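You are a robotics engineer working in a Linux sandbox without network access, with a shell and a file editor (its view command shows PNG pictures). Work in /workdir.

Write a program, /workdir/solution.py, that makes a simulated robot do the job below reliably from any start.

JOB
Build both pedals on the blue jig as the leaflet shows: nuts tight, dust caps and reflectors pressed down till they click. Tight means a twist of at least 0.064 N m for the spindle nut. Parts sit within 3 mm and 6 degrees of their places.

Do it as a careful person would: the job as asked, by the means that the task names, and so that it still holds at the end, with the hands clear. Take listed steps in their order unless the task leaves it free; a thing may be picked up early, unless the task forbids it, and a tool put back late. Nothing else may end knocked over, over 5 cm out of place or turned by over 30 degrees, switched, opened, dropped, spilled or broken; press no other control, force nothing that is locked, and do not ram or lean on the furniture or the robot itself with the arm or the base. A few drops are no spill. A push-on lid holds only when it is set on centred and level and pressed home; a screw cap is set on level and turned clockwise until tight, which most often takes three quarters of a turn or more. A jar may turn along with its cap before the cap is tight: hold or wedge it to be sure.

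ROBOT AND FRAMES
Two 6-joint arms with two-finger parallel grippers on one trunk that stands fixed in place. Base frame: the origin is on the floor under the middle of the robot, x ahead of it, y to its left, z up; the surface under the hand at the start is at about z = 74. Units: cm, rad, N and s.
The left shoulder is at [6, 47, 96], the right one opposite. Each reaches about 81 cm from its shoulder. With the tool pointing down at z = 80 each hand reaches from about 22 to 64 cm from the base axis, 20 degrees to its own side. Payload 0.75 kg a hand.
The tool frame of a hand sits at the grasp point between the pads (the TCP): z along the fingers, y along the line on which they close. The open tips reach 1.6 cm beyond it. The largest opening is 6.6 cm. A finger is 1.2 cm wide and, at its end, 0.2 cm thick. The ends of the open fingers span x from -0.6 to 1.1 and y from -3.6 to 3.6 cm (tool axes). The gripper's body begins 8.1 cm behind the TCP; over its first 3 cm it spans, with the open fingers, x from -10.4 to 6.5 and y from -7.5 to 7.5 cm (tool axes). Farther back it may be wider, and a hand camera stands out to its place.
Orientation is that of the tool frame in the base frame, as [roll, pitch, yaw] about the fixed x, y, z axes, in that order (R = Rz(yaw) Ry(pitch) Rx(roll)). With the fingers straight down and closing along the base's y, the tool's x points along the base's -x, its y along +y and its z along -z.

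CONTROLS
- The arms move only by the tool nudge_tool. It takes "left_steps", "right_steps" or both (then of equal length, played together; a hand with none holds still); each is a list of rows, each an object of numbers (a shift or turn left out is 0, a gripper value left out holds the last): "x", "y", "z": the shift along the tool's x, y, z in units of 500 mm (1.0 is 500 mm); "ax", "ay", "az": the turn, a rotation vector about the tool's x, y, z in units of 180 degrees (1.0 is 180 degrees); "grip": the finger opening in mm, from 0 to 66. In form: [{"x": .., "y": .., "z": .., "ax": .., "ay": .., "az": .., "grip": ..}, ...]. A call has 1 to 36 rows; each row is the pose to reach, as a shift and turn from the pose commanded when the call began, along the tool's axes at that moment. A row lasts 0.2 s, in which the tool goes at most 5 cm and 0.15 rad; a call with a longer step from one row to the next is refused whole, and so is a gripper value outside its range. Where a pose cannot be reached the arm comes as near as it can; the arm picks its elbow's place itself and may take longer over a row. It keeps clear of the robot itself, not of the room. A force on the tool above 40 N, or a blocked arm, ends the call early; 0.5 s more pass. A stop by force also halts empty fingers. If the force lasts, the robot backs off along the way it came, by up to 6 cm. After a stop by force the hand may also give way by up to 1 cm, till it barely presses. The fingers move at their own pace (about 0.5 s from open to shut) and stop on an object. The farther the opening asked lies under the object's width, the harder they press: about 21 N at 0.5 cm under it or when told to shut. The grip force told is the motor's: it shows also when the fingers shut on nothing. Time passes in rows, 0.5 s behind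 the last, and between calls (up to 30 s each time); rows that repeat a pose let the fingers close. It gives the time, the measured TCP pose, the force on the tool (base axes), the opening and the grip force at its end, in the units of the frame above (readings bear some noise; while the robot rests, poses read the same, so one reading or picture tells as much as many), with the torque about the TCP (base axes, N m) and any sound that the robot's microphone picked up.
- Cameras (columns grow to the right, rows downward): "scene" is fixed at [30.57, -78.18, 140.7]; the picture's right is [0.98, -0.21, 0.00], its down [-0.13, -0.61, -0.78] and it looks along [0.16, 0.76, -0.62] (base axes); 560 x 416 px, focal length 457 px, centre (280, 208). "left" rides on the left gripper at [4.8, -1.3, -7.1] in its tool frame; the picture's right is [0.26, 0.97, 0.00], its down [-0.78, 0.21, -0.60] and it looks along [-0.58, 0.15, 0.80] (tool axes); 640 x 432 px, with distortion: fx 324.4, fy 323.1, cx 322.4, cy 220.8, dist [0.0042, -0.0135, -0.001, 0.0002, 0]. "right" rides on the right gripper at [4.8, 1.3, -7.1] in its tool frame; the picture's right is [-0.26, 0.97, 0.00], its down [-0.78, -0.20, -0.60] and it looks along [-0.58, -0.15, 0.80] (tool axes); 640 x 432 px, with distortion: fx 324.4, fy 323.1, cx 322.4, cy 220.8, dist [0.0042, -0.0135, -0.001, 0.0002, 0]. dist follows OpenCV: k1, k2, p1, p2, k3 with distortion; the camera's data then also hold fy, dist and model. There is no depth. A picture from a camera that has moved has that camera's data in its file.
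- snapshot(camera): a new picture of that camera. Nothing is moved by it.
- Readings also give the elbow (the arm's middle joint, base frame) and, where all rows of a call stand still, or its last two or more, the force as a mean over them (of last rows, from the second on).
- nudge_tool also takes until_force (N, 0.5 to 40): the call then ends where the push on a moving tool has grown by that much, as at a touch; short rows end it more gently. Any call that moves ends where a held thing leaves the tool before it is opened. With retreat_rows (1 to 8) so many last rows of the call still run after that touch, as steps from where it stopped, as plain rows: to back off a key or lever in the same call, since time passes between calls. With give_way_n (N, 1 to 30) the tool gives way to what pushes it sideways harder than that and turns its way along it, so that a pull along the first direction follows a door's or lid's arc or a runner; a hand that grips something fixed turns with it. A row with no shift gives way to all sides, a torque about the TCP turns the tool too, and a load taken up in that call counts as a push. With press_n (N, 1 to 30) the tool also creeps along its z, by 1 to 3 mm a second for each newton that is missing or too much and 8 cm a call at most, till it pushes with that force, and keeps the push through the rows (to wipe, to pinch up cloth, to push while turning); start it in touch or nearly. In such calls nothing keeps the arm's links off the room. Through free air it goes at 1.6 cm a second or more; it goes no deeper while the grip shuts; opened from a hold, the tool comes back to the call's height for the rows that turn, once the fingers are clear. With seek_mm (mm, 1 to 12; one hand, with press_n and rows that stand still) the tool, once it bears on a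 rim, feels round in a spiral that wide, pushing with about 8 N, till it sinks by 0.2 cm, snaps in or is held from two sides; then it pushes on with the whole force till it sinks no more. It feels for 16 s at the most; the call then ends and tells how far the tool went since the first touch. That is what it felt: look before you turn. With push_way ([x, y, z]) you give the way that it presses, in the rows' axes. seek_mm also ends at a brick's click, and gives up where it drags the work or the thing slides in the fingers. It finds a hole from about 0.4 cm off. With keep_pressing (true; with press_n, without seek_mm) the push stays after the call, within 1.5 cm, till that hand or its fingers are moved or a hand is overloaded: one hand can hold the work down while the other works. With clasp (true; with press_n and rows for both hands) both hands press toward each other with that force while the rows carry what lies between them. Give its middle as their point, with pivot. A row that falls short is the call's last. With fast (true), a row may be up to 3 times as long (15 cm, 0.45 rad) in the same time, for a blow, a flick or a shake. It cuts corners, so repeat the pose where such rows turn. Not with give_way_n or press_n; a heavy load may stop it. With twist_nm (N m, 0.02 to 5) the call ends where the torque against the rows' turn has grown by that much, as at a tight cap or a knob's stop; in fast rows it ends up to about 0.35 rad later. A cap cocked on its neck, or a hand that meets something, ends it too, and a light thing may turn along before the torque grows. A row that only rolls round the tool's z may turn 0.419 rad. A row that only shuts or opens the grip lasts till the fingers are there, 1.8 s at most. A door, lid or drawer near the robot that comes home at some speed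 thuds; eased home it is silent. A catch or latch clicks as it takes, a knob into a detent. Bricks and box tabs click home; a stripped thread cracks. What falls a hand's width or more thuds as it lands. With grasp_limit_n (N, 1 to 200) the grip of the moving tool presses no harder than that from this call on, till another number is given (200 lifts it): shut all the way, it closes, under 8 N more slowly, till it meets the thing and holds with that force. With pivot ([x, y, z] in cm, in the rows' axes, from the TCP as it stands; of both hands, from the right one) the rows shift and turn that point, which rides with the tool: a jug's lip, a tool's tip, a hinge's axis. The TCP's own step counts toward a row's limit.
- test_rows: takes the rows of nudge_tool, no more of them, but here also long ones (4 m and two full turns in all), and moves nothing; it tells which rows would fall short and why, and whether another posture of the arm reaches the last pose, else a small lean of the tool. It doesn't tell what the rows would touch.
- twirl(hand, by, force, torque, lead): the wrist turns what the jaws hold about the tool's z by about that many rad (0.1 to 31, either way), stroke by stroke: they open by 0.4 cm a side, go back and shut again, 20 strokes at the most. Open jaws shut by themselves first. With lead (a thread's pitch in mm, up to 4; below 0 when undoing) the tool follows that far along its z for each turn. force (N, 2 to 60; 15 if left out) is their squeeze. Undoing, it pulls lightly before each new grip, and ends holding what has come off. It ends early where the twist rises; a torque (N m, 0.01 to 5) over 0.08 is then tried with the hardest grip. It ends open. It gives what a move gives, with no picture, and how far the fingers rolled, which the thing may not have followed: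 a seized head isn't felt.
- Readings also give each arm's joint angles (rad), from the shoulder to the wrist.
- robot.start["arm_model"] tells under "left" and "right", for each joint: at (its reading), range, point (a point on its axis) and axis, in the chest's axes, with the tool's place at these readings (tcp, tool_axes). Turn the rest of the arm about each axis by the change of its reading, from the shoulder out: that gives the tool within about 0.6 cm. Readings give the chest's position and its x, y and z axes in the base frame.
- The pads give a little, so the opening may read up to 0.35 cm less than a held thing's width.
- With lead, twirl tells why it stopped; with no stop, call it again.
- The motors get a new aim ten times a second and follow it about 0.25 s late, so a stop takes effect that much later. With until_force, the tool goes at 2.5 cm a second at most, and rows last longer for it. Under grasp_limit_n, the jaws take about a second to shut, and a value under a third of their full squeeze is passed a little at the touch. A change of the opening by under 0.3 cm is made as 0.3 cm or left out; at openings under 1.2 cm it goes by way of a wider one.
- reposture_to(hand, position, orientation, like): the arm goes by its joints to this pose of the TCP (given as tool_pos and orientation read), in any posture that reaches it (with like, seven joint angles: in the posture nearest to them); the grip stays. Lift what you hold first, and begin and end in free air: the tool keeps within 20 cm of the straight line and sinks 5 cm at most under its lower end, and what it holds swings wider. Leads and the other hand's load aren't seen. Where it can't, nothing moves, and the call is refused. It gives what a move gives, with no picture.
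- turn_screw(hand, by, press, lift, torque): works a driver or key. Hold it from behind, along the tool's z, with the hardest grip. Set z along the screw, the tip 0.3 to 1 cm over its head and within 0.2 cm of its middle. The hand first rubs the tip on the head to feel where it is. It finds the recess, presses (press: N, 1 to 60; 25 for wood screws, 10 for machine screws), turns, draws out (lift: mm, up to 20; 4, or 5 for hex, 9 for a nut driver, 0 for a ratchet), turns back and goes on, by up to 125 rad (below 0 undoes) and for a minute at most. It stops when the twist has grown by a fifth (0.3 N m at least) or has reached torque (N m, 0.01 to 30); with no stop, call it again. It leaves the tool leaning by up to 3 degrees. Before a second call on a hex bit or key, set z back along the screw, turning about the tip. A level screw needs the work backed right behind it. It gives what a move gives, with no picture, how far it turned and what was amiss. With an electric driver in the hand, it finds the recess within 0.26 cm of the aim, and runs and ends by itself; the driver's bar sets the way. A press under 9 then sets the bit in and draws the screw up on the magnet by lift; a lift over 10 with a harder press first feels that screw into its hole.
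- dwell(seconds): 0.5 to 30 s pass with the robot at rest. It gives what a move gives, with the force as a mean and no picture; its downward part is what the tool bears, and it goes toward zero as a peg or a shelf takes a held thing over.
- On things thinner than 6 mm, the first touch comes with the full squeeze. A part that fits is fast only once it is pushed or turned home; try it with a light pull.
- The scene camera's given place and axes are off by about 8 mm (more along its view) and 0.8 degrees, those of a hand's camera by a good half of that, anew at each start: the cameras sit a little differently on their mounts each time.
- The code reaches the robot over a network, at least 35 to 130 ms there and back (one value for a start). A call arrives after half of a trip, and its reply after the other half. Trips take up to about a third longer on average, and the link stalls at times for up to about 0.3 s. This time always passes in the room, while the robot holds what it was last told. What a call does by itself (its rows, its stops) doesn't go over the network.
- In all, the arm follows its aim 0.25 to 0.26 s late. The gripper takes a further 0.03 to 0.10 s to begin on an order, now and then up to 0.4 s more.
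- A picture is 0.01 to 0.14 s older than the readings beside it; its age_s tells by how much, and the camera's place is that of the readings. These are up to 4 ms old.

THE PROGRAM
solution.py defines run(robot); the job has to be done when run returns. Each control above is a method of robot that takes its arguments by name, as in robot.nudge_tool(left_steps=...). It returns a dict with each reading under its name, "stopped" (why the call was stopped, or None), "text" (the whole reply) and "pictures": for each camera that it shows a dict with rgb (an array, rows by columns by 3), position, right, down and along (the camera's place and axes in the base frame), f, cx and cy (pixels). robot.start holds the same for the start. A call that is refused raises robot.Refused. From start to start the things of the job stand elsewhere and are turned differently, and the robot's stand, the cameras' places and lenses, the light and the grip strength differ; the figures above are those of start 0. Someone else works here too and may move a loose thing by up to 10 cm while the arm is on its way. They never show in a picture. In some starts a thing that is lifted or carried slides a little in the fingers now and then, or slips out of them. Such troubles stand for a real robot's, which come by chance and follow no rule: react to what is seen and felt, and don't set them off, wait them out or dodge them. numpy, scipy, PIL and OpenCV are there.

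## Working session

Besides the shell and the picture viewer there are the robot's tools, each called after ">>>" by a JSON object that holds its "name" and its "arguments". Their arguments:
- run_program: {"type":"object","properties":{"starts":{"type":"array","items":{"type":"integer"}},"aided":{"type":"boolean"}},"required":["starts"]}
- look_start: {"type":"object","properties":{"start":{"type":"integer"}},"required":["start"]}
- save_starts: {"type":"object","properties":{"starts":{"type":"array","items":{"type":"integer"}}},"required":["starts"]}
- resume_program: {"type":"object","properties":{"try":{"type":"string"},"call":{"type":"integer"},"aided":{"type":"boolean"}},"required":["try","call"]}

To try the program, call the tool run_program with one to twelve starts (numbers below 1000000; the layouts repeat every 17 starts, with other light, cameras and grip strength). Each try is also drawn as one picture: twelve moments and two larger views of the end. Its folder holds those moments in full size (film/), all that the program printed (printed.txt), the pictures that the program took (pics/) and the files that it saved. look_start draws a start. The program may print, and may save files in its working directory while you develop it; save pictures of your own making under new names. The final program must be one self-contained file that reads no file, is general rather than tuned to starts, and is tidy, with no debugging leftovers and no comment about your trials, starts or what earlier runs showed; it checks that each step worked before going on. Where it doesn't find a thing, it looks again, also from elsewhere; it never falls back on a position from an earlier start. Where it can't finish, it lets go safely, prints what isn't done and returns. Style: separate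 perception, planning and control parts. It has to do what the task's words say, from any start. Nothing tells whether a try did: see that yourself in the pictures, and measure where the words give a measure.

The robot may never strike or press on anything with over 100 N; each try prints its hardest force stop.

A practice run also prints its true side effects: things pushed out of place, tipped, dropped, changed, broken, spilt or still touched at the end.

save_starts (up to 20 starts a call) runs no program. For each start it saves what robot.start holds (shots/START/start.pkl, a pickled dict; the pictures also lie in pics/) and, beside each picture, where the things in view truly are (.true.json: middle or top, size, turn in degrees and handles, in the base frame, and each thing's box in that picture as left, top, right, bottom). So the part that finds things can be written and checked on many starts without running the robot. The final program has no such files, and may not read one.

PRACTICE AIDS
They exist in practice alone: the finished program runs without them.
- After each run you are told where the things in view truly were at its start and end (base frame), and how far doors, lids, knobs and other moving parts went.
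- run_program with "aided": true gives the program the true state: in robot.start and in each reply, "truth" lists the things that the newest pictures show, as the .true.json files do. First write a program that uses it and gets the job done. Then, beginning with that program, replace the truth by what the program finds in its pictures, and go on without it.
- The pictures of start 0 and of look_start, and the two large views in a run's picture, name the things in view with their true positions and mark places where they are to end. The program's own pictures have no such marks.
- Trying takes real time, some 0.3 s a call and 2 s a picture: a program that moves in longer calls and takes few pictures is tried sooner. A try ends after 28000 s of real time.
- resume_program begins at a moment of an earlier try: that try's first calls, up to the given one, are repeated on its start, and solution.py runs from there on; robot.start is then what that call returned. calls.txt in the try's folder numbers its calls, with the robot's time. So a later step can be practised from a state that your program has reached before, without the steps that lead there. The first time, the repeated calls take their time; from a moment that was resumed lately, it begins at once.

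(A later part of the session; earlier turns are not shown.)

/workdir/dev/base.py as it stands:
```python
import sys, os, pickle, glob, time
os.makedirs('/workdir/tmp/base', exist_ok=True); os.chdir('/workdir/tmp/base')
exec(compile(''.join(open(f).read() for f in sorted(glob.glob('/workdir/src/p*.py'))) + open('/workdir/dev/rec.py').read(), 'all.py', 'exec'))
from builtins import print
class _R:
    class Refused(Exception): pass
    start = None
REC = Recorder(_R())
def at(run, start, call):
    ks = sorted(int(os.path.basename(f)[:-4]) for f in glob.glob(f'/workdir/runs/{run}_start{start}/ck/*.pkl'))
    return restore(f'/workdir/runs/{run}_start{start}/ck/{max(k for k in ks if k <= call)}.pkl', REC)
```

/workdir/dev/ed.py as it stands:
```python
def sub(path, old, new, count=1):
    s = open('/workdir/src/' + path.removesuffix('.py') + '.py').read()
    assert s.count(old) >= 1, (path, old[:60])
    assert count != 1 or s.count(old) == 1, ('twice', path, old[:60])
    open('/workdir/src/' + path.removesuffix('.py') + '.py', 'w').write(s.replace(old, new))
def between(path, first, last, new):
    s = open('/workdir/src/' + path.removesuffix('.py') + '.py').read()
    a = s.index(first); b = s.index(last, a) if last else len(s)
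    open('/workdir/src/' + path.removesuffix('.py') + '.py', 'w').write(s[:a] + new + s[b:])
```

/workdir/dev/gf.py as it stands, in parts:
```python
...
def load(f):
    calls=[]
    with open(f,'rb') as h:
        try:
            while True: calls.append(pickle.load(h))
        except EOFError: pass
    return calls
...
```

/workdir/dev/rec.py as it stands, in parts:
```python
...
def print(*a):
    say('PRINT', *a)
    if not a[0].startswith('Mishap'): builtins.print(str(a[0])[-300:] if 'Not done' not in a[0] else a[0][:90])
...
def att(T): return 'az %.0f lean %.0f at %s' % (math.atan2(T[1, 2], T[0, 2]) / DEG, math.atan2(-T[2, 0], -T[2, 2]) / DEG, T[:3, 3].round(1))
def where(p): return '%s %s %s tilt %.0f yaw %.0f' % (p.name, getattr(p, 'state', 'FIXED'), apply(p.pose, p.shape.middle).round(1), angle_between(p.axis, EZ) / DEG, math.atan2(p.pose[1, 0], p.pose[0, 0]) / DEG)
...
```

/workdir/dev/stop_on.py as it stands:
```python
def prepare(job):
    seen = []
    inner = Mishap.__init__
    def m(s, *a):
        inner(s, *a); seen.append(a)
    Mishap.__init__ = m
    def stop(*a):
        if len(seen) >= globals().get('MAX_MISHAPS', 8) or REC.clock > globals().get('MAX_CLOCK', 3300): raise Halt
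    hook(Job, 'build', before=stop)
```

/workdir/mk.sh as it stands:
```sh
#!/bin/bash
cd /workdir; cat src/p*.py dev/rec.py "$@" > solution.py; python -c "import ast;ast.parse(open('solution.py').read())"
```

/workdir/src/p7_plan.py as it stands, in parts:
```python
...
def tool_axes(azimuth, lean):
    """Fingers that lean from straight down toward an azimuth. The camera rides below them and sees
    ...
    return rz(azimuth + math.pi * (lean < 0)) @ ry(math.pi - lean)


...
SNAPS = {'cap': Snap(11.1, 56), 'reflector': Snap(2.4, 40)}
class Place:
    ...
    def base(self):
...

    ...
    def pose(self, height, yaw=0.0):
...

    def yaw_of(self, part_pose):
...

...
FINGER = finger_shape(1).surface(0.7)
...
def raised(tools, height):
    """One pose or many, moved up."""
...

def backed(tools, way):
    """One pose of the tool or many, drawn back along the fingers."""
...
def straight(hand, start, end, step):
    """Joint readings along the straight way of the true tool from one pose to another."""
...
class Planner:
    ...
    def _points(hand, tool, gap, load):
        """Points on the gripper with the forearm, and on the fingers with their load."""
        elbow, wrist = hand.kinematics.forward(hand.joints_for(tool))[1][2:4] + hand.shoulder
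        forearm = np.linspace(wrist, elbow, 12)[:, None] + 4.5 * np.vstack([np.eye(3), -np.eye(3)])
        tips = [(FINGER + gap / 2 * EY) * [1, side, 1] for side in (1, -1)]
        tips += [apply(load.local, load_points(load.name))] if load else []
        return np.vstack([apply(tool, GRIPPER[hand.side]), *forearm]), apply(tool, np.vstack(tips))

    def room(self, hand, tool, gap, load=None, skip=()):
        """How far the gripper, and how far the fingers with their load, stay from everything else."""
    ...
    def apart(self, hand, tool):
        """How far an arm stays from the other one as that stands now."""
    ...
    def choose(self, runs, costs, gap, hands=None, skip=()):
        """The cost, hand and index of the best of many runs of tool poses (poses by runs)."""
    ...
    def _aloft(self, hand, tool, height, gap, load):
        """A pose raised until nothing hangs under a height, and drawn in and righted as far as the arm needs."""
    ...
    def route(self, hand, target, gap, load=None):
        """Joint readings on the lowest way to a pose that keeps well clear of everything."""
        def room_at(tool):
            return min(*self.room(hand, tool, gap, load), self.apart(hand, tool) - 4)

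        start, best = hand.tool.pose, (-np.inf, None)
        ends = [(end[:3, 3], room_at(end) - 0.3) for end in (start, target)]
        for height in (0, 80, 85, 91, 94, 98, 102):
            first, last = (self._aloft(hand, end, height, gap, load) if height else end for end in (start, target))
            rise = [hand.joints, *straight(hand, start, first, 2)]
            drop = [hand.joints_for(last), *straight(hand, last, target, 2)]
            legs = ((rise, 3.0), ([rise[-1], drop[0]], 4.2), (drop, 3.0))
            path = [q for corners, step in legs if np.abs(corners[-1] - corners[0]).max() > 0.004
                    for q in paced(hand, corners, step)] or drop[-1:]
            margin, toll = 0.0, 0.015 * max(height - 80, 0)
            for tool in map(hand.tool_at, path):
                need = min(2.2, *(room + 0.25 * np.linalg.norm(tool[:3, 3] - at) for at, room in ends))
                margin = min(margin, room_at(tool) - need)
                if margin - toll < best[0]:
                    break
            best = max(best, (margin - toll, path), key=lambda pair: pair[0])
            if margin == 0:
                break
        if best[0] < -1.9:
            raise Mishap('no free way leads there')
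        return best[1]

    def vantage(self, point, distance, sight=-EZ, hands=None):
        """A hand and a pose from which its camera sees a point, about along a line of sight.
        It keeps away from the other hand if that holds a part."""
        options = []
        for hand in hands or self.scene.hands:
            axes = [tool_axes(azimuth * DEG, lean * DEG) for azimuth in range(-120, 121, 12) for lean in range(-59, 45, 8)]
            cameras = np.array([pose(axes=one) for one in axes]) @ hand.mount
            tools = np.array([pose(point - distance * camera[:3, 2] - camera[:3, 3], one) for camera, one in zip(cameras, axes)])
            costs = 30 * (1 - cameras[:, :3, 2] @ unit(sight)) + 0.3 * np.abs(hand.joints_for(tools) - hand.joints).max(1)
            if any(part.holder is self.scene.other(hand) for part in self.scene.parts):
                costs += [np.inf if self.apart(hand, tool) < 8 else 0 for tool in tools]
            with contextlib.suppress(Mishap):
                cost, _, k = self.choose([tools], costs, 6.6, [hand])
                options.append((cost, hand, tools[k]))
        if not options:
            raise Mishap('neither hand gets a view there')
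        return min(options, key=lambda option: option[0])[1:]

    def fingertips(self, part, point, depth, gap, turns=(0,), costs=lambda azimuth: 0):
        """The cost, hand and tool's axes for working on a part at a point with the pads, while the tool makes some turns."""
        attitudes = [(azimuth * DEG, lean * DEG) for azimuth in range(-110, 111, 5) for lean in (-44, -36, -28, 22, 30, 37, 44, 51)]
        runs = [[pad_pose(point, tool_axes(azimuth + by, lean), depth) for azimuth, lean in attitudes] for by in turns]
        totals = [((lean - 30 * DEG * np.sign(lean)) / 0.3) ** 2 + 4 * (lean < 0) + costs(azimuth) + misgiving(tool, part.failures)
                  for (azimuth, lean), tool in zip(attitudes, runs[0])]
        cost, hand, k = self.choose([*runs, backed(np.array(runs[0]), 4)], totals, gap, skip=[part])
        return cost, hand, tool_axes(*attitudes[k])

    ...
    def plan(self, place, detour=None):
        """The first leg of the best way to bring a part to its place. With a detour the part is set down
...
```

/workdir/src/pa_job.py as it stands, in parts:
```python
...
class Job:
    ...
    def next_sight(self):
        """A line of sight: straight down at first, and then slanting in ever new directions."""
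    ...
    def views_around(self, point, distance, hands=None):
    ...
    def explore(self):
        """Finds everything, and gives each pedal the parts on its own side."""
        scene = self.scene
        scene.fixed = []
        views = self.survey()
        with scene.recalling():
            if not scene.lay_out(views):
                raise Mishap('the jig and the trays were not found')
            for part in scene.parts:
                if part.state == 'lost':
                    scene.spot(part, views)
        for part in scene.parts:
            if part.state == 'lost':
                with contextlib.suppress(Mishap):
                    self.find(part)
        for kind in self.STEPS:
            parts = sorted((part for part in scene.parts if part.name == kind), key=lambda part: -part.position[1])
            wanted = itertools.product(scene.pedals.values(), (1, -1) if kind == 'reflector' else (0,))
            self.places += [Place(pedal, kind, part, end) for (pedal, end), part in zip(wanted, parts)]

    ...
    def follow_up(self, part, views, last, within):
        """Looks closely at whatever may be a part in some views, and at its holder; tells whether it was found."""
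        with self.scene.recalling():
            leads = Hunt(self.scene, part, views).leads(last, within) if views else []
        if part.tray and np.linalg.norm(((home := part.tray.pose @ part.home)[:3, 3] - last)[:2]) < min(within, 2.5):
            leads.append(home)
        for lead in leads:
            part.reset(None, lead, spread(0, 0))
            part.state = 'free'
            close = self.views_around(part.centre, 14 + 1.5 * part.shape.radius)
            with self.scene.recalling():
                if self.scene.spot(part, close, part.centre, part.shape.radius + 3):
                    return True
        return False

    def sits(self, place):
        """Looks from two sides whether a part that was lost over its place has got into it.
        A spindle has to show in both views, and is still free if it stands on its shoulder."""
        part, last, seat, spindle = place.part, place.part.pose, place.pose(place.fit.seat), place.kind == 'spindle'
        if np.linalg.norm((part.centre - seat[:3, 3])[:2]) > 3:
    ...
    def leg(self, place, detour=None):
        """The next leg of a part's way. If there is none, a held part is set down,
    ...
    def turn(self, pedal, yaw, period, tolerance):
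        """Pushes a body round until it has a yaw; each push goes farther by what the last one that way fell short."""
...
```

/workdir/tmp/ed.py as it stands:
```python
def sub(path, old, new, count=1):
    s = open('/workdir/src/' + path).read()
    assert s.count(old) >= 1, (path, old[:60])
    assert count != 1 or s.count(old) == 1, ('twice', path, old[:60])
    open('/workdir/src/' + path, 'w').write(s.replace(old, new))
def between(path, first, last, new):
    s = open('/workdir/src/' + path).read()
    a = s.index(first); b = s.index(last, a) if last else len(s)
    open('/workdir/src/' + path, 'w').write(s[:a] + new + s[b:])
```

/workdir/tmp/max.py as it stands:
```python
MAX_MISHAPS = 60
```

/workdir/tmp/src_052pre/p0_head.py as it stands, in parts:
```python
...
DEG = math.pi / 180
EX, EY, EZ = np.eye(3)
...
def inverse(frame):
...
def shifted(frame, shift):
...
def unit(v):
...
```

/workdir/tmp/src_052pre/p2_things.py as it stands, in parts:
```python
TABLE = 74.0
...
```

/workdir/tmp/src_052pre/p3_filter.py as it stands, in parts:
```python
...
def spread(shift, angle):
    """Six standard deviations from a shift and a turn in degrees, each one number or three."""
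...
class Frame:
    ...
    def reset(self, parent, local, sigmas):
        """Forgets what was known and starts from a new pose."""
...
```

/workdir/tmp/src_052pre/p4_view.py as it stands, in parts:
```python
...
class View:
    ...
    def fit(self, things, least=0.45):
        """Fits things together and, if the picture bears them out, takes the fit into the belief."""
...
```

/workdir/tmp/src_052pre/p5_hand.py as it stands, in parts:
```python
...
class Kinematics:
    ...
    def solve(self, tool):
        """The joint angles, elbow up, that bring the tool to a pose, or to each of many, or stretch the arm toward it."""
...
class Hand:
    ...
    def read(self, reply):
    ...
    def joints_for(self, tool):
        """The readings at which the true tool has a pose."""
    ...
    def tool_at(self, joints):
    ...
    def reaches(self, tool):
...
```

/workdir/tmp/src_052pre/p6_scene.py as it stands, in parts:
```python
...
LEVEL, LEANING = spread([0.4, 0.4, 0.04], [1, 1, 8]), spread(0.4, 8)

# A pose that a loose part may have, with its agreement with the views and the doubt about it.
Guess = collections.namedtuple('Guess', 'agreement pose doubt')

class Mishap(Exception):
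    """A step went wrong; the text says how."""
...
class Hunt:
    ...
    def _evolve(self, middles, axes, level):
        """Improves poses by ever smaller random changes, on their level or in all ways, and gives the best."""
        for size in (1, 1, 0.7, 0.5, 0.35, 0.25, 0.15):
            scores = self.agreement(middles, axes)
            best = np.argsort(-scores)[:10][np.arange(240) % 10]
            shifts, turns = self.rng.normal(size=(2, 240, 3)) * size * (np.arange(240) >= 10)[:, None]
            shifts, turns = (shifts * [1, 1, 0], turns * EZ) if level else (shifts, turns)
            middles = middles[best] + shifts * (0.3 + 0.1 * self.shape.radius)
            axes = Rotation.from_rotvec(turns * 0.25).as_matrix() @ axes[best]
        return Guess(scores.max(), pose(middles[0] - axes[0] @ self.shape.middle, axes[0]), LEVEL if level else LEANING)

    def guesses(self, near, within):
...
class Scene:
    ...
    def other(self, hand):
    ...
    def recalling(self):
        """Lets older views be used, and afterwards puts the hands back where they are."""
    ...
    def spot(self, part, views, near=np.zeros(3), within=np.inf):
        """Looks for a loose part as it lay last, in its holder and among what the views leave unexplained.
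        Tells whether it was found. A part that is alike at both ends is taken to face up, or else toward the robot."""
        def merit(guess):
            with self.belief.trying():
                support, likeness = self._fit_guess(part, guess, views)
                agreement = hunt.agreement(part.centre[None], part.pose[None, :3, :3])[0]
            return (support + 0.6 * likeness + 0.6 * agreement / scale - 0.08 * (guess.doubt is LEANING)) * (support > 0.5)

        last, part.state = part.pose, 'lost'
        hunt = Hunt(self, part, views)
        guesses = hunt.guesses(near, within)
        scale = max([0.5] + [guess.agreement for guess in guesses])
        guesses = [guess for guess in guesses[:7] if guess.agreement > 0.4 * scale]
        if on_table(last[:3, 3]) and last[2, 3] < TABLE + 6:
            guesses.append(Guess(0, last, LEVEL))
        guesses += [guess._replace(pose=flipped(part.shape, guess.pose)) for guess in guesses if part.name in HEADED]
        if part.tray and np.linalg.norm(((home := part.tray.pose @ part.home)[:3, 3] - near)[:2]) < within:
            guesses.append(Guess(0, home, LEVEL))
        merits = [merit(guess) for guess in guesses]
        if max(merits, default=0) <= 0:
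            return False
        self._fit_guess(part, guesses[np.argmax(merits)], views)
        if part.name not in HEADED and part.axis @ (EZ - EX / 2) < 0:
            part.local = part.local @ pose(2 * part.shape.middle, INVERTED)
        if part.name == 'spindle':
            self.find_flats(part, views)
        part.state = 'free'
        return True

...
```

View /workdir/runs/053_start7/film.png

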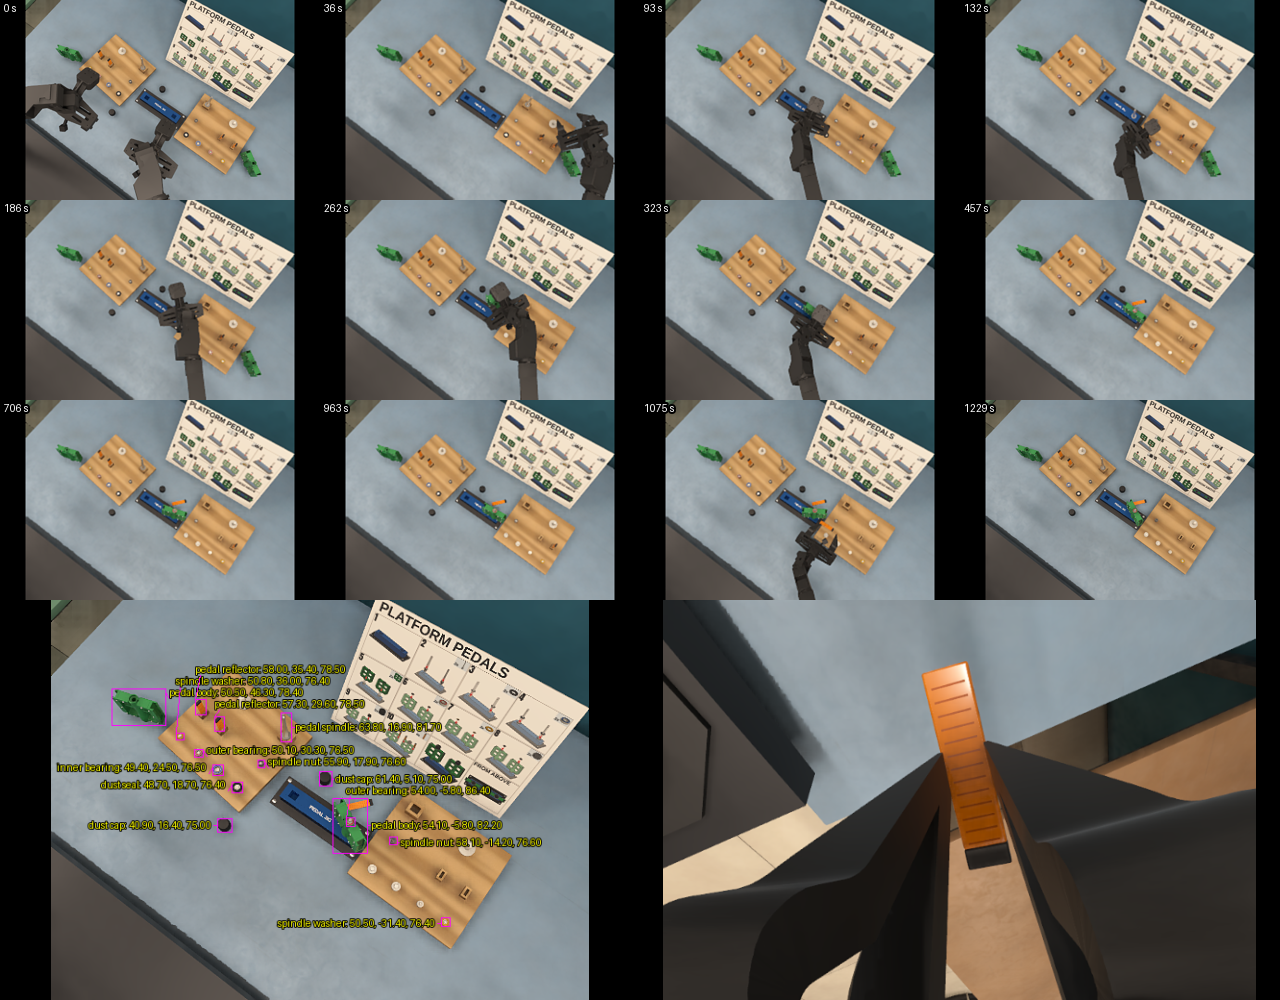

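```bash
cd /workdir; cat > tmp/t10.py <<'EOF'
exec(open('/workdir/dev/base.py').read())
job = at('053', 7, 462); sc, pl = job.scene, job.planner
w = [w for w in job.workers.values() if w.load][0]; part = w.load; hand = w.hand
print(where(part), att(hand.tool.pose), where(sc.pedals[-1].body))
for h in (0, 1, 2, 3, 5, 8, 11): print(h, np.round(pl.room(hand, raised(hand.tool.pose, h), hand.gap, part), 1))
calls = []
f = open('/workdir/runs/053_start7/calls.pkl', 'rb')
while 1:
    try: calls.append(pickle.load(f))
    except EOFError: break
def T_of(r, n='right'): return pose(r[n + '_tool_pos'], Rotation.from_euler('xyz', r[n + '_orientation']).as_matrix())
for k, ck in ((316, 305), (373, 356)):
    job = at('053', 7, ck); sc, pl = job.scene, job.planner; hand = sc.hands[1]
    prev = [c for c in calls[:k - 1] if c[1] == 'nudge_tool' and 'right_steps' in c[2]][-1]; c = calls[k - 1]
    print(c[3]['stopped'][:60], c[3]['right_ft_force'], c[3]['right_torque'], att(T_of(c[3])), 'left at', c[3]['left_tool_pos'], c[3]['left_elbow'], c[3]['right_elbow'])
    T0 = T_of(prev[3])
    for i, r in enumerate(c[2]['right_steps']):
        T = T0 @ pose(50 * np.array([r[a] for a in 'xyz']), turn(math.pi * np.array([r['a' + a] for a in 'xyz'])))
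        q = hand.kinematics.solve(shifted(T, -hand.shoulder))
        if i > 16: print(i + 1, att(T), q, np.round(pl.room(hand, hand.tool_at(q), 6.6), 1))
EOF
OMP_NUM_THREADS=1 python tmp/t10.py
```

```text
reflector held [ 54.  -12.4  78.1] tilt 82 yaw -84 az 89 lean -26 at [ 54.  -13.2  79.5] body built [53.9 -6.  82.1] tilt 0 yaw 62
0 [2.  0.6]
1 [2.2 0. ]
2 [3.  0.1]
3 [3.  0.2]
5 [3.  0.2]
8 [3.  0.1]
11 [3.  2.3]
stopped in row 25 (right hand): the force on the tool passed [1.5, 2.4, 4.5] [-0.29, -0.08, 0.13] az 41 lean 17 at [54.8 -7.6 87.6] left at [30.74, 52.76, 102.57] [-2.8, 44.79, 125.21] [27.11, -30.19, 110.42]
18 az 50 lean 14 at [53.2 -7.4 93.8] [0.68 0.86 0.63 0.05 1.39 0.15] [3. 3.]
19 az 51 lean 14 at [53.2 -7.4 92.3] [0.68 0.87 0.68 0.05 1.35 0.15] [3. 3.]
20 az 50 lean 14 at [53.3 -7.2 89.9] [0.68 0.88 0.73 0.05 1.28 0.15] [3.  1.7]
21 az 50 lean 14 at [53.4 -7.1 87.5] [0.68 0.9  0.77 0.05 1.22 0.15] [3.  0.1]
22 az 50 lean 14 at [53.6 -6.9 85.1] [0.69 0.93 0.79 0.05 1.17 0.15] [ 3.  -0.1]
23 az 50 lean 14 at [53.7 -6.7 82.7] [0.69 0.97 0.8  0.05 1.12 0.15] [ 3.  -0.1]
24 az 50 lean 14 at [53.7 -6.6 81.5] [0.69 0.99 0.8  0.05 1.1  0.15] [ 1.8 -0.1]
25 az 50 lean 14 at [53.7 -6.6 81.5] [0.69 0.99 0.8  0.05 1.1  0.15] [ 1.8 -0.1]
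stopped in row 23 (right hand): the force on the tool passed [-1.3, 0.8, 5.2] [-0.26, -0.11, 0.17] az 39 lean 18 at [55.  -7.5 87.7] left at [31.02, 52.45, 102.51] [-2.6, 44.98, 125.31] [26.99, -30.1, 110.5]
18 az 50 lean 13 at [53.4 -7.8 89.1] [0.68 0.89 0.75 0.05 1.28 0.15] [3. 1.]
19 az 50 lean 13 at [53.5 -7.6 86.7] [0.68 0.91 0.78 0.05 1.22 0.15] [3.  0.2]
20 az 49 lean 13 at [53.6 -7.5 84.3] [0.68 0.94 0.81 0.05 1.16 0.15] [3.  0.3]
21 az 49 lean 13 at [53.7 -7.4 81.9] [0.68 0.98 0.82 0.05 1.12 0.15] [2.2 0.3]
22 az 49 lean 13 at [53.8 -7.3 80.7] [0.68 0.99 0.82 0.05 1.09 0.15] [1.1 0.2]
23 az 49 lean 13 at [53.8 -7.3 80.7] [0.68 0.99 0.82 0.05 1.09 0.15] [1.1 0.2]
```

```bash
cd /workdir; for s in 1 3 4 10; do echo "== $s"; awk '/DROP/{f=1} f' runs/053_start$s/log.txt | grep "spot \|PICK\|MISHAP the fingers\|MISHAP someth\|grip 0 gap [01]\.[0-9]* N\|settled\|track reflector.*free\|plan \|SWEEP\|INSERT\|SET_DOWN\|DRAG" | awk '/PICK/{p=1} /INSERT|SET_DOWN|SWEEP|DRAG/{p=0} p || /spot /' | sed 's/reflector//g; s/\[(.*//' | cut -c1-120 | grep -B9 "MISHAP" | grep -v "plan "; done 2>&1 | head -n 110
```

```text
== 1
#320 spot True  free [43.6 -1.7 74.2] tilt 90 yaw -141 
#331 spot True  free [43.9 -1.4 76.7] tilt 125 yaw -126 
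#332 PICK right
#334   track  0.58/113  free [43.  -1.5 76.3] tilt 117 yaw -134
#336   track  0.61/89  free [42.6 -1.5 76.3] tilt 115 yaw -137
#338   settled [0.33 0.02 1.84] F [-0.6  0.4  1.9]
#339   track  0.53/98  free [42.2 -1.3 76.2] tilt 113 yaw -138
#341   settled [0.64 0.21 0.62] F [1.5 1.9 0.7]
#342   grip 0 gap 0.0 N 25.8 Fz 1.2 tz 0.02
#343 MISHAP the fingers missed the 
--
#477 spot True  free [ 50.1 -11.   74.3] tilt 90 yaw -23 
#487 spot True  free [ 50.1 -11.   74.6] tilt 88 yaw -18 
#487 PICK right
#489   track  0.84/161  free [ 50.1 -11.   74.8] tilt 86 yaw -24
#491   track  0.71/179  free [ 50.1 -10.9  74.6] tilt 86 yaw -23
#495   settled [1.02 0.06 4.31] F [-7.7 -6.6  9.7]
#496   track  0.70/193  free [ 50.1 -10.9  74.5] tilt 87 yaw -20
#497   settled [0.71 0.56 8.83] F [-2.  -2.   1.1]
#497 MISHAP something keeps the fingers from the 
#500 spot True  free [ 50.  -11.1  74.9] tilt 87 yaw -20 
#500 PICK right
#502   track  0.96/155  free [ 50.  -11.1  74.9] tilt 87 yaw -19
#504   track  0.89/183  free [ 50.  -11.   74.8] tilt 88 yaw -17
#508   settled [0.61 0.8  1.93] F [-5.6 -3.1  4.5]
#509   track  0.81/206  free [ 50.  -11.   74.7] tilt 88 yaw -17
#512   settled [1.64 0.22 6.28] F [-5.5 -4.5  8.3]
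#512 MISHAP something keeps the fingers from the 
== 3
#356 spot True  free [ 56.5 -31.3  75.6] tilt 90 yaw -17 
#358 spot True  free [ 56.1 -31.3  76. ] tilt 75 yaw 79 
#358 PICK right
#360   track  0.53/177  free [ 56.4 -31.2  75.8] tilt 86 yaw 85
#362   track  0.75/175  free [ 56.4 -31.3  75.6] tilt 89 yaw 91
#366   settled [-0.75  1.01  2.6 ] F [-8.7 -3.3  1.2]
#367   track  0.78/214  free [ 56.5 -31.2  75.7] tilt 89 yaw -6
#371   settled [0.72 2.71 2.73] F [-2.8 -1.5  0.8]
#372   grip 0 gap 0.0 N 25.8 Fz 2.3 tz -0.02
#373 MISHAP the fingers missed the 
--
#390 spot True  free [ 55.5 -30.7  76.1] tilt 78 yaw 114 
#390 PICK right
#392   track  0.56/168  free [ 55.7 -30.4  75.7] tilt 86 yaw 119
#394   track  0.67/183  free [ 55.8 -30.4  75.7] tilt 87 yaw 115
#398   settled [ 0.51 -2.45 -0.86] F [-1.  -0.9  3.9]
#399   track  0.67/213  free [ 55.7 -30.2  75.8] tilt 88 yaw 69
#404   settled [ 3.4  -2.35  4.19] F [-6.8 -4.   0.6]
#405   grip 0 gap 0.0 N 26.4 Fz 3.4 tz -0.03
#406 MISHAP the fingers missed the 
== 4
#291 spot True  free [ 52.1 -10.1  74.8] tilt 81 yaw -121 
#301 spot True  free [ 52.2 -10.1  74.8] tilt 81 yaw -121 
#301 PICK right
#303   track  0.78/154  free [ 52.2 -10.1  74.8] tilt 81 yaw -121
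#305   track  0.67/181  free [ 52.2 -10.1  74.8] tilt 81 yaw -120
#307   settled [-0.3  -0.    0.52] F [-3.9 -3.6  1.6]
#308   track  0.58/204  free [ 52.2 -10.1  74.8] tilt 81 yaw -120
#314   settled [1.74 1.87 3.67] F [-1.9 -3.5  6.5]
#316 MISHAP the fingers missed the 
== 10
#671 spot True  free [ 56.  -28.4  75.6] tilt 90 yaw 144 
#681 spot True  free [ 56.  -28.5  75.9] tilt 87 yaw -59 
#681 PICK right
#683   track  0.85/130  free [ 56.1 -28.5  75.7] tilt 89 yaw -69
#685   track  0.91/148  free [ 56.1 -28.5  75.7] tilt 88 yaw -68
#689   settled [0.37 1.27 2.23] F [-0.1 -0.6  7.7]
#690   track  0.85/166  free [ 56.1 -28.5  75.7] tilt 88 yaw -53
#694   settled [ 0.99 -1.66  2.92] F [-1.5 -0.7 10.1]
#695   grip 0 gap 0.38 N 33.0 Fz 1.8 tz 0.01
#696 MISHAP the fingers missed the 
#699 spot True  free [ 56.5 -29.   76.1] tilt 90 yaw -124 
#699 PICK right
#701   track  0.88/125  free [ 56.4 -29.   76.1] tilt 90 yaw -124
#703   track  0.89/142  free [ 56.5 -29.   76.1] tilt 90 yaw -124
#707   settled [ 4.27 -3.34  4.36] F [-1.5 -3.2 11. ]
#708   track  0.75/156  free [ 56.5 -29.   76.1] tilt 89 yaw -124
#710   settled [ 7.11 -2.25  8.35] F [-0.9 -0.5  2.9]
#710 MISHAP something keeps the fingers from the 
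#732 spot True  free [ 55.9 -28.5  76. ] tilt 90 yaw -125 
#734 spot True  free [ 55.8 -28.5  76.1] tilt 89 yaw -125 
#734 PICK right
#736   track  0.91/126  free [ 55.8 -28.6  76.1] tilt 89 yaw -125
#738   track  0.88/147  free [ 55.8 -28.6  76.1] tilt 89 yaw -125
#742   settled [ 0.48 13.6   6.56] F [-7.5 -3.3  6.5]
#743   track  0.61/138  free [ 56.1 -28.4  76.1] tilt 88 yaw -118
#748   settled [-0.06 10.31  5.61] F [-6.5 -3.3  8.2]
#749   grip 0 gap 1.61 N 32.7 Fz 5.9 tz 0.01
#750 MISHAP the fingers missed the 
--
#753 spot True  free [ 56.2 -28.2  76.1] tilt 89 yaw -124 
#753 PICK right
#755   track  0.88/132  free [ 56.1 -28.4  76.1] tilt 89 yaw -124
#757   track  0.83/147  free [ 56.1 -28.4  76.1] tilt 89 yaw -124
#761   settled [0.47 3.03 0.42] F [-2.1  0.2  1.8]
#762   track  0.78/160  free [ 56.1 -28.5  76.1] tilt 89 yaw -124
#768   settled [ 0.99 -0.36  1.12] F [1.2 4.2 5.2]
#769   grip 0 gap 1.46 N 32.6 Fz 4.9 tz 0.14
#770 MISHAP the fingers missed the 
```

```bash
cd /workdir/dev; python - <<'EOF'
from ed import *
sub('p7_plan', '''        """Points on the gripper with the forearm, and on the fingers with their load."""
''', '''        """Points on the gripper with the forearm, and on the fingers with their load.
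        Wide open fingers are only for looking, so the space between them counts as theirs."""
''')
sub('p7_plan', '''        tips = [(FINGER + gap / 2 * EY) * [1, side, 1] for side in (1, -1)]
''', '''        halves = (gap / 2, gap / 4, 0) if gap > 6 else (gap / 2,)
        tips = [(FINGER + half * EY) * [1, side, 1] for half in halves for side in (1, -1)]
''')
sub('p7_plan', '''        """Joint readings on the lowest way to a pose that keeps well clear of everything."""
''', '''        """Joint readings on the lowest way to a pose that keeps well clear of everything.
        Where all ways are tight, the hand draws back before it rises."""
''')
sub('p7_plan', '''        for height in (0, 80, 85, 91, 94, 98, 102):
            first, last = (self._aloft(hand, end, height, gap, load) if height else end for end in (start, target))
            rise = [hand.joints, *straight(hand, start, first, 2)]
''', '''        for retreat, height in itertools.product((0, 5), (0, 80, 85, 91, 94, 98, 102)):
            clear = backed(start, retreat)
            if retreat and not height and (best[0] > -1.2 or not hand.reaches(clear)):
                break
            first, last = (self._aloft(hand, end, height, gap, load) if height else end for end in (clear, target))
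            rise = [hand.joints, *straight(hand, start, clear, 2), *straight(hand, clear, first, 2)]
''')
between('p7_plan', '    def vantage(self', '    def fingertips(', '''    def vantage(self, point, distance, sight=-EZ, hands=None):
        """A hand and a pose from which its camera sees a point, about along a line of sight, and from farther away
        where there is little room. It keeps away from the other hand if that holds a part."""
        axes = [tool_axes(azimuth * DEG, lean * DEG) for azimuth in range(-120, 121, 12) for lean in range(-59, 45, 8)]
        options = []
        for farther, hand in itertools.product((0, 4, 8), hands or self.scene.hands):
            if any(option[0] < farther for option in options):
                break
            cameras = np.array([pose(axes=one) for one in axes]) @ hand.mount
            tools = np.array([pose(point - (distance + farther) * camera[:3, 2] - camera[:3, 3], one) for camera, one in zip(cameras, axes)])
            costs = 30 * (1 - cameras[:, :3, 2] @ unit(sight)) + 0.3 * np.abs(hand.joints_for(tools) - hand.joints).max(1) + farther
            if any(part.holder is self.scene.other(hand) for part in self.scene.parts):
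                costs += [np.inf if self.apart(hand, tool) < 8 else 0 for tool in tools]
            with contextlib.suppress(Mishap):
                cost, _, k = self.choose([tools, raised(tools, -1)], costs, 8.0, [hand])
                options.append((cost, hand, tools[k]))
        if not options:
            raise Mishap('neither hand gets a view there')
        return min(options, key=lambda option: option[0])[1:]

''')
sub('p6_scene', '''# A pose that a loose part may have, with its agreement with the views and the doubt about it.
Guess = collections.namedtuple('Guess', 'agreement pose doubt')''', '''# A pose that a loose part may have, with its agreement with the views, the doubt about it and how likely it is in itself.
Guess = collections.namedtuple('Guess', 'agreement pose doubt favour')''')
sub('p6_scene', '''        return Guess(scores.max(), pose(middles[0] - axes[0] @ self.shape.middle, axes[0]), LEVEL if level else LEANING)
''', '''        return Guess(scores.max(), pose(middles[0] - axes[0] @ self.shape.middle, axes[0]), *((LEVEL, 0) if level else (LEANING, -0.08)))
''')
sub('p6_scene', '''        Tells whether it was found. A part that is alike at both ends is taken to face up, or else toward the robot."""''',
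 '''        Tells whether it was found. One view alone tells little of depth, so there the last pose is favoured.
        A part that is alike at both ends is taken to face up, or else toward the robot."""''')
sub('p6_scene', "0.6 * agreement / scale - 0.08 * (guess.doubt is LEANING)) * (support > 0.5)", "0.6 * agreement / scale + guess.favour) * (support > 0.5)")
sub('p6_scene', "guesses.append(Guess(0, last, LEVEL))", "guesses.append(Guess(0, last, LEVEL, 0.15 * (len(views) == 1)))")
sub('p6_scene', "guesses.append(Guess(0, home, LEVEL))", "guesses.append(Guess(0, home, LEVEL, 0))")
sub('pa_job', '''            part.reset(None, lead, spread(0, 0))
            part.state = 'free'
            close = self.views_around(part.centre, 14 + 1.5 * part.shape.radius)
            with self.scene.recalling():
                if self.scene.spot(part, close, part.centre, part.shape.radius + 3):
                    return True
        return False
''', '''            part.reset(None, lead, spread(0, 0))
            part.state = 'free'
            if self.examine(part):
                return True
        return False

    def examine(self, part):
        """Looks closely from three sides how a loose part lies; tells whether it is there at all."""
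        views = self.views_around(part.centre, 14 + 1.5 * part.shape.radius)
        with self.scene.recalling():
            return self.scene.spot(part, views, part.centre, part.shape.radius + 3)
''')
sub('pa_job', '''        if part.state == 'lost':
            if self.sits(place):
                return False
''', '''        if part.state == 'free' and part.parent is None and part.failures:
            self.examine(part)
        if part.state == 'lost':
            if self.sits(place):
                return False
''')
EOF
cd ..; grep -n "Guess(" dev/*.py | head; cat > tmp/t11.py <<'EOF'
exec(open('/workdir/dev/base.py').read())
job = at('053', 7, 462); sc, pl = job.scene, job.planner
w = [w for w in job.workers.values() if w.load][0]; part = w.load; hand = w.hand
place = [p for p in job.places if p.part is part][0]; leg = pl.plan(place)
T = place.pose(place.fit.entry + 1.6, place.yaw_of(leg.target)) @ inverse(part.local)
path = pl.route(hand, T, hand.gap, part); print([min(np.round(pl.room(hand, hand.tool_at(q), hand.gap, part), 1)).item() for q in path])
job = at('053', 7, 305); sc, pl = job.scene, job.planner
for k in range(6):
    s = job.next_sight(); t = time.time(); h, T = pl.vantage(np.array([60.7, -4.3, 74.2]), 14 + 1.5 * 3.2, s); cam = T @ h.mount
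    print(s, h.name, att(T), np.round(pl.room(h, T, 6.6), 1), 'dist %.0f' % np.linalg.norm(cam[:3, 3] - [60.7, -4.3, 74.2]), cam[:3, 2], '%.1f s' % (time.time() - t))
job = at('051', 166, 9999); sc, pl = job.scene, job.planner
for place in job.places:
    if place.kind in SNAPS:
        part = place.part; s = 1.8 * EX - EZ - 1.3 * place.outward; t = time.time(); h, T = pl.vantage(part.top - EZ, 13, s); cam = T @ h.mount
        print(place, h.name, att(T), np.round(pl.room(h, T, 6.6), 1), 'dist %.0f' % np.linalg.norm(cam[:3, 3] - part.top + EZ), unit(s), cam[:3, 2], '%.1f s' % (time.time() - t))
for pedal in sc.pedals.values():
    h, T = pl.vantage(pedal.body.centre, 20); cam = T @ h.mount; print(h.name, att(T), np.round(pl.room(h, T, 6.6), 1), 'dist %.0f' % np.linalg.norm(cam[:3, 3] - pedal.body.centre), cam[:3, 2])
for hand, (x, y) in itertools.product(sc.hands, job.LOOKOUTS):
    p = np.array([x, y * hand.side, TABLE]); t = time.time(); h, T = pl.vantage(p, 32, -EZ, [hand]); cam = T @ h.mount; print(h.name, att(T), 'dist %.0f' % np.linalg.norm(cam[:3, 3] - p), cam[:3, 2], '%.1f s' % (time.time() - t))
EOF
OMP_NUM_THREADS=1 python tmp/t11.py
```

```text
[0.3, 0.9, 1.0, 1.1, 3.0, 3.0, 3.0, 3.0, 3.0, 3.0, 3.0, 3.0, 3.0, 3.0, 3.0, 3.0, 3.0, 3.0, 3.0, 3.0, 3.0, 18.0, 3.0, 3.0, 17.7, 17.7, 17.6, 17.5, 17.5, 3.0, 2.4, 1.6]
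[ 0.45 -0.32 -1.  ] left az -60 lean -59 at [59.9  1.4 87.1] [3.  1.3] dist 23 [ 0.06 -0.41 -0.91] 0.8 s
[-0.01  0.55 -1.  ] right az 60 lean -51 at [60.8 -8.4 87.7] [3.  1.4] dist 23 [-0.    0.3  -0.95] 0.5 s
[-0.44 -0.33 -1.  ] left az -72 lean -59 at [61.  -0.2 83.5] [2.2 0.6] dist 19 [-0.02 -0.42 -0.91] 0.4 s
[ 0.53 -0.16 -1.  ] left az -60 lean -59 at [59.9  1.4 87.1] [3.  1.3] dist 23 [ 0.06 -0.41 -0.91] 0.9 s
[-0.18  0.52 -1.  ] right az 60 lean -51 at [60.8 -8.4 87.7] [3.  1.4] dist 23 [-0.    0.3  -0.95] 0.5 s
[-0.32 -0.45 -1.  ] left az -72 lean -59 at [61.  -0.2 83.5] [2.2 0.6] dist 19 [-0.02 -0.42 -0.91] 0.4 s
the left pedal's cap left az -12 lean 29 at [49.7  7.7 88.8] [17.6  1.4] dist 13 [ 0.87  0.   -0.49] [ 0.91 -0.04 -0.42] 0.1 s
the right pedal's cap right az 12 lean 29 at [49.7 -6.2 88.9] [17.6  1.5] dist 13 [ 0.87  0.   -0.49] [ 0.91  0.04 -0.42] 0.0 s
the left pedal's reflector left az -48 lean 29 at [50.6 14.3 87. ] [3.  1.5] dist 13 [ 0.74 -0.53 -0.41] [ 0.71 -0.56 -0.42] 0.1 s
the left pedal's reflector right az 24 lean 37 at [49.7  2.1 86.5] [13.9  0.9] dist 13 [ 0.74  0.53 -0.41] [ 0.92  0.25 -0.29] 0.1 s
the right pedal's reflector right az 48 lean 29 at [ 50.4 -12.8  87.1] [3.  1.5] dist 13 [ 0.75  0.52 -0.4 ] [ 0.71  0.56 -0.42] 0.2 s
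the right pedal's reflector left az -24 lean 37 at [49.8 -0.6 86.4] [13.9  0.6] dist 13 [ 0.73 -0.54 -0.42] [ 0.92 -0.24 -0.3 ] 0.1 s
left az -12 lean -35 at [54.5  9.1 93.4] [19.9 18.5] dist 20 [-0.04 -0.15 -0.99]
right az 60 lean -35 at [55.4 -6.7 93.4] [21.1  3. ] dist 20 [-0.14  0.07 -0.99]
left az 96 lean -35 at [38.4 45.1 97.1] dist 32 [ 0.15  0.01 -0.99] 0.0 s
left az 36 lean -35 at [39.3 27.2 97.1] dist 32 [ 0.08 -0.13 -0.99] 0.0 s
left az -12 lean -35 at [41.2  7.4 97.1] dist 32 [-0.04 -0.15 -0.99] 0.0 s
left az -12 lean -43 at [59.1  8.1 96.9] dist 32 [ 0.09 -0.18 -0.98] 0.0 s
left az 12 lean -35 at [61.7 28.6 97.1] dist 32 [ 0.02 -0.15 -0.99] 0.0 s
left az 36 lean -35 at [60.3 49.2 97.1] dist 32 [ 0.08 -0.13 -0.99] 0.0 s
right az 120 lean -35 at [ 44.9 -42.8  97.1] dist 32 [-0.13 -0.09 -0.99] 0.0 s
right az 96 lean -35 at [ 44.5 -23.2  97.1] dist 32 [-0.15 -0.03 -0.99] 0.0 s
right az 72 lean -35 at [43.6 -4.7 97.1] dist 32 [-0.15  0.04 -0.99] 0.0 s
right az 60 lean -51 at [ 61.2 -10.9  96.3] dist 32 [-0.    0.3  -0.95] 0.0 s
right az 48 lean -35 at [ 65.  -27.1  97.1] dist 32 [-0.12  0.09 -0.99] 0.0 s
right az 24 lean -35 at [ 63.9 -49.1  97.1] dist 32 [-0.07  0.13 -0.99] 0.0 s
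```

```bash
cd /workdir; cat dev/dryall.sh; (OMP_NUM_THREADS=1 timeout 560 dev/dryall.sh 0 1 2 3 4 5 6 7 8 9 10 11 12 13 14 15 16) 2>&1 | tail -n 40; grep -h "MISHAP" tmp/dry*/log.txt | cut -d' ' -f2- | sort | uniq -c
```

```text
#!/bin/bash
cd /workdir; printf '%s\n' "$@" | OMP_NUM_THREADS=1 xargs -P2 -I{} sh -c 'timeout 280 python dev/dry.py {} 2>&1 | tail -n 3 | cut -c1-100 | sed "s/^/{}: /"'
0: Both pedals are built.
1: Both pedals are built.
3: Both pedals are built.
2: Both pedals are built.
4: Both pedals are built.
5: Both pedals are built.
7: Both pedals are built.
6: Both pedals are built.
8: Both pedals are built.
10: Both pedals are built.
11: Both pedals are built.
9: Both pedals are built.
13: Both pedals are built.
12: Both pedals are built.
14: Both pedals are built.
15: Both pedals are built.
16: Both pedals are built.
```

```bash
cd /workdir; rm -rf tmp/src_054; cp -r src tmp/src_054; ./mk.sh tmp/max.py dev/stop_on.py; sed -i 's/^MAX_MISHAPS *= *60/MAX_MISHAPS = 400/' solution.py; grep -n "^MAX_MISHAPS" solution.py
```

```text
2893:MAX_MISHAPS = 400
```

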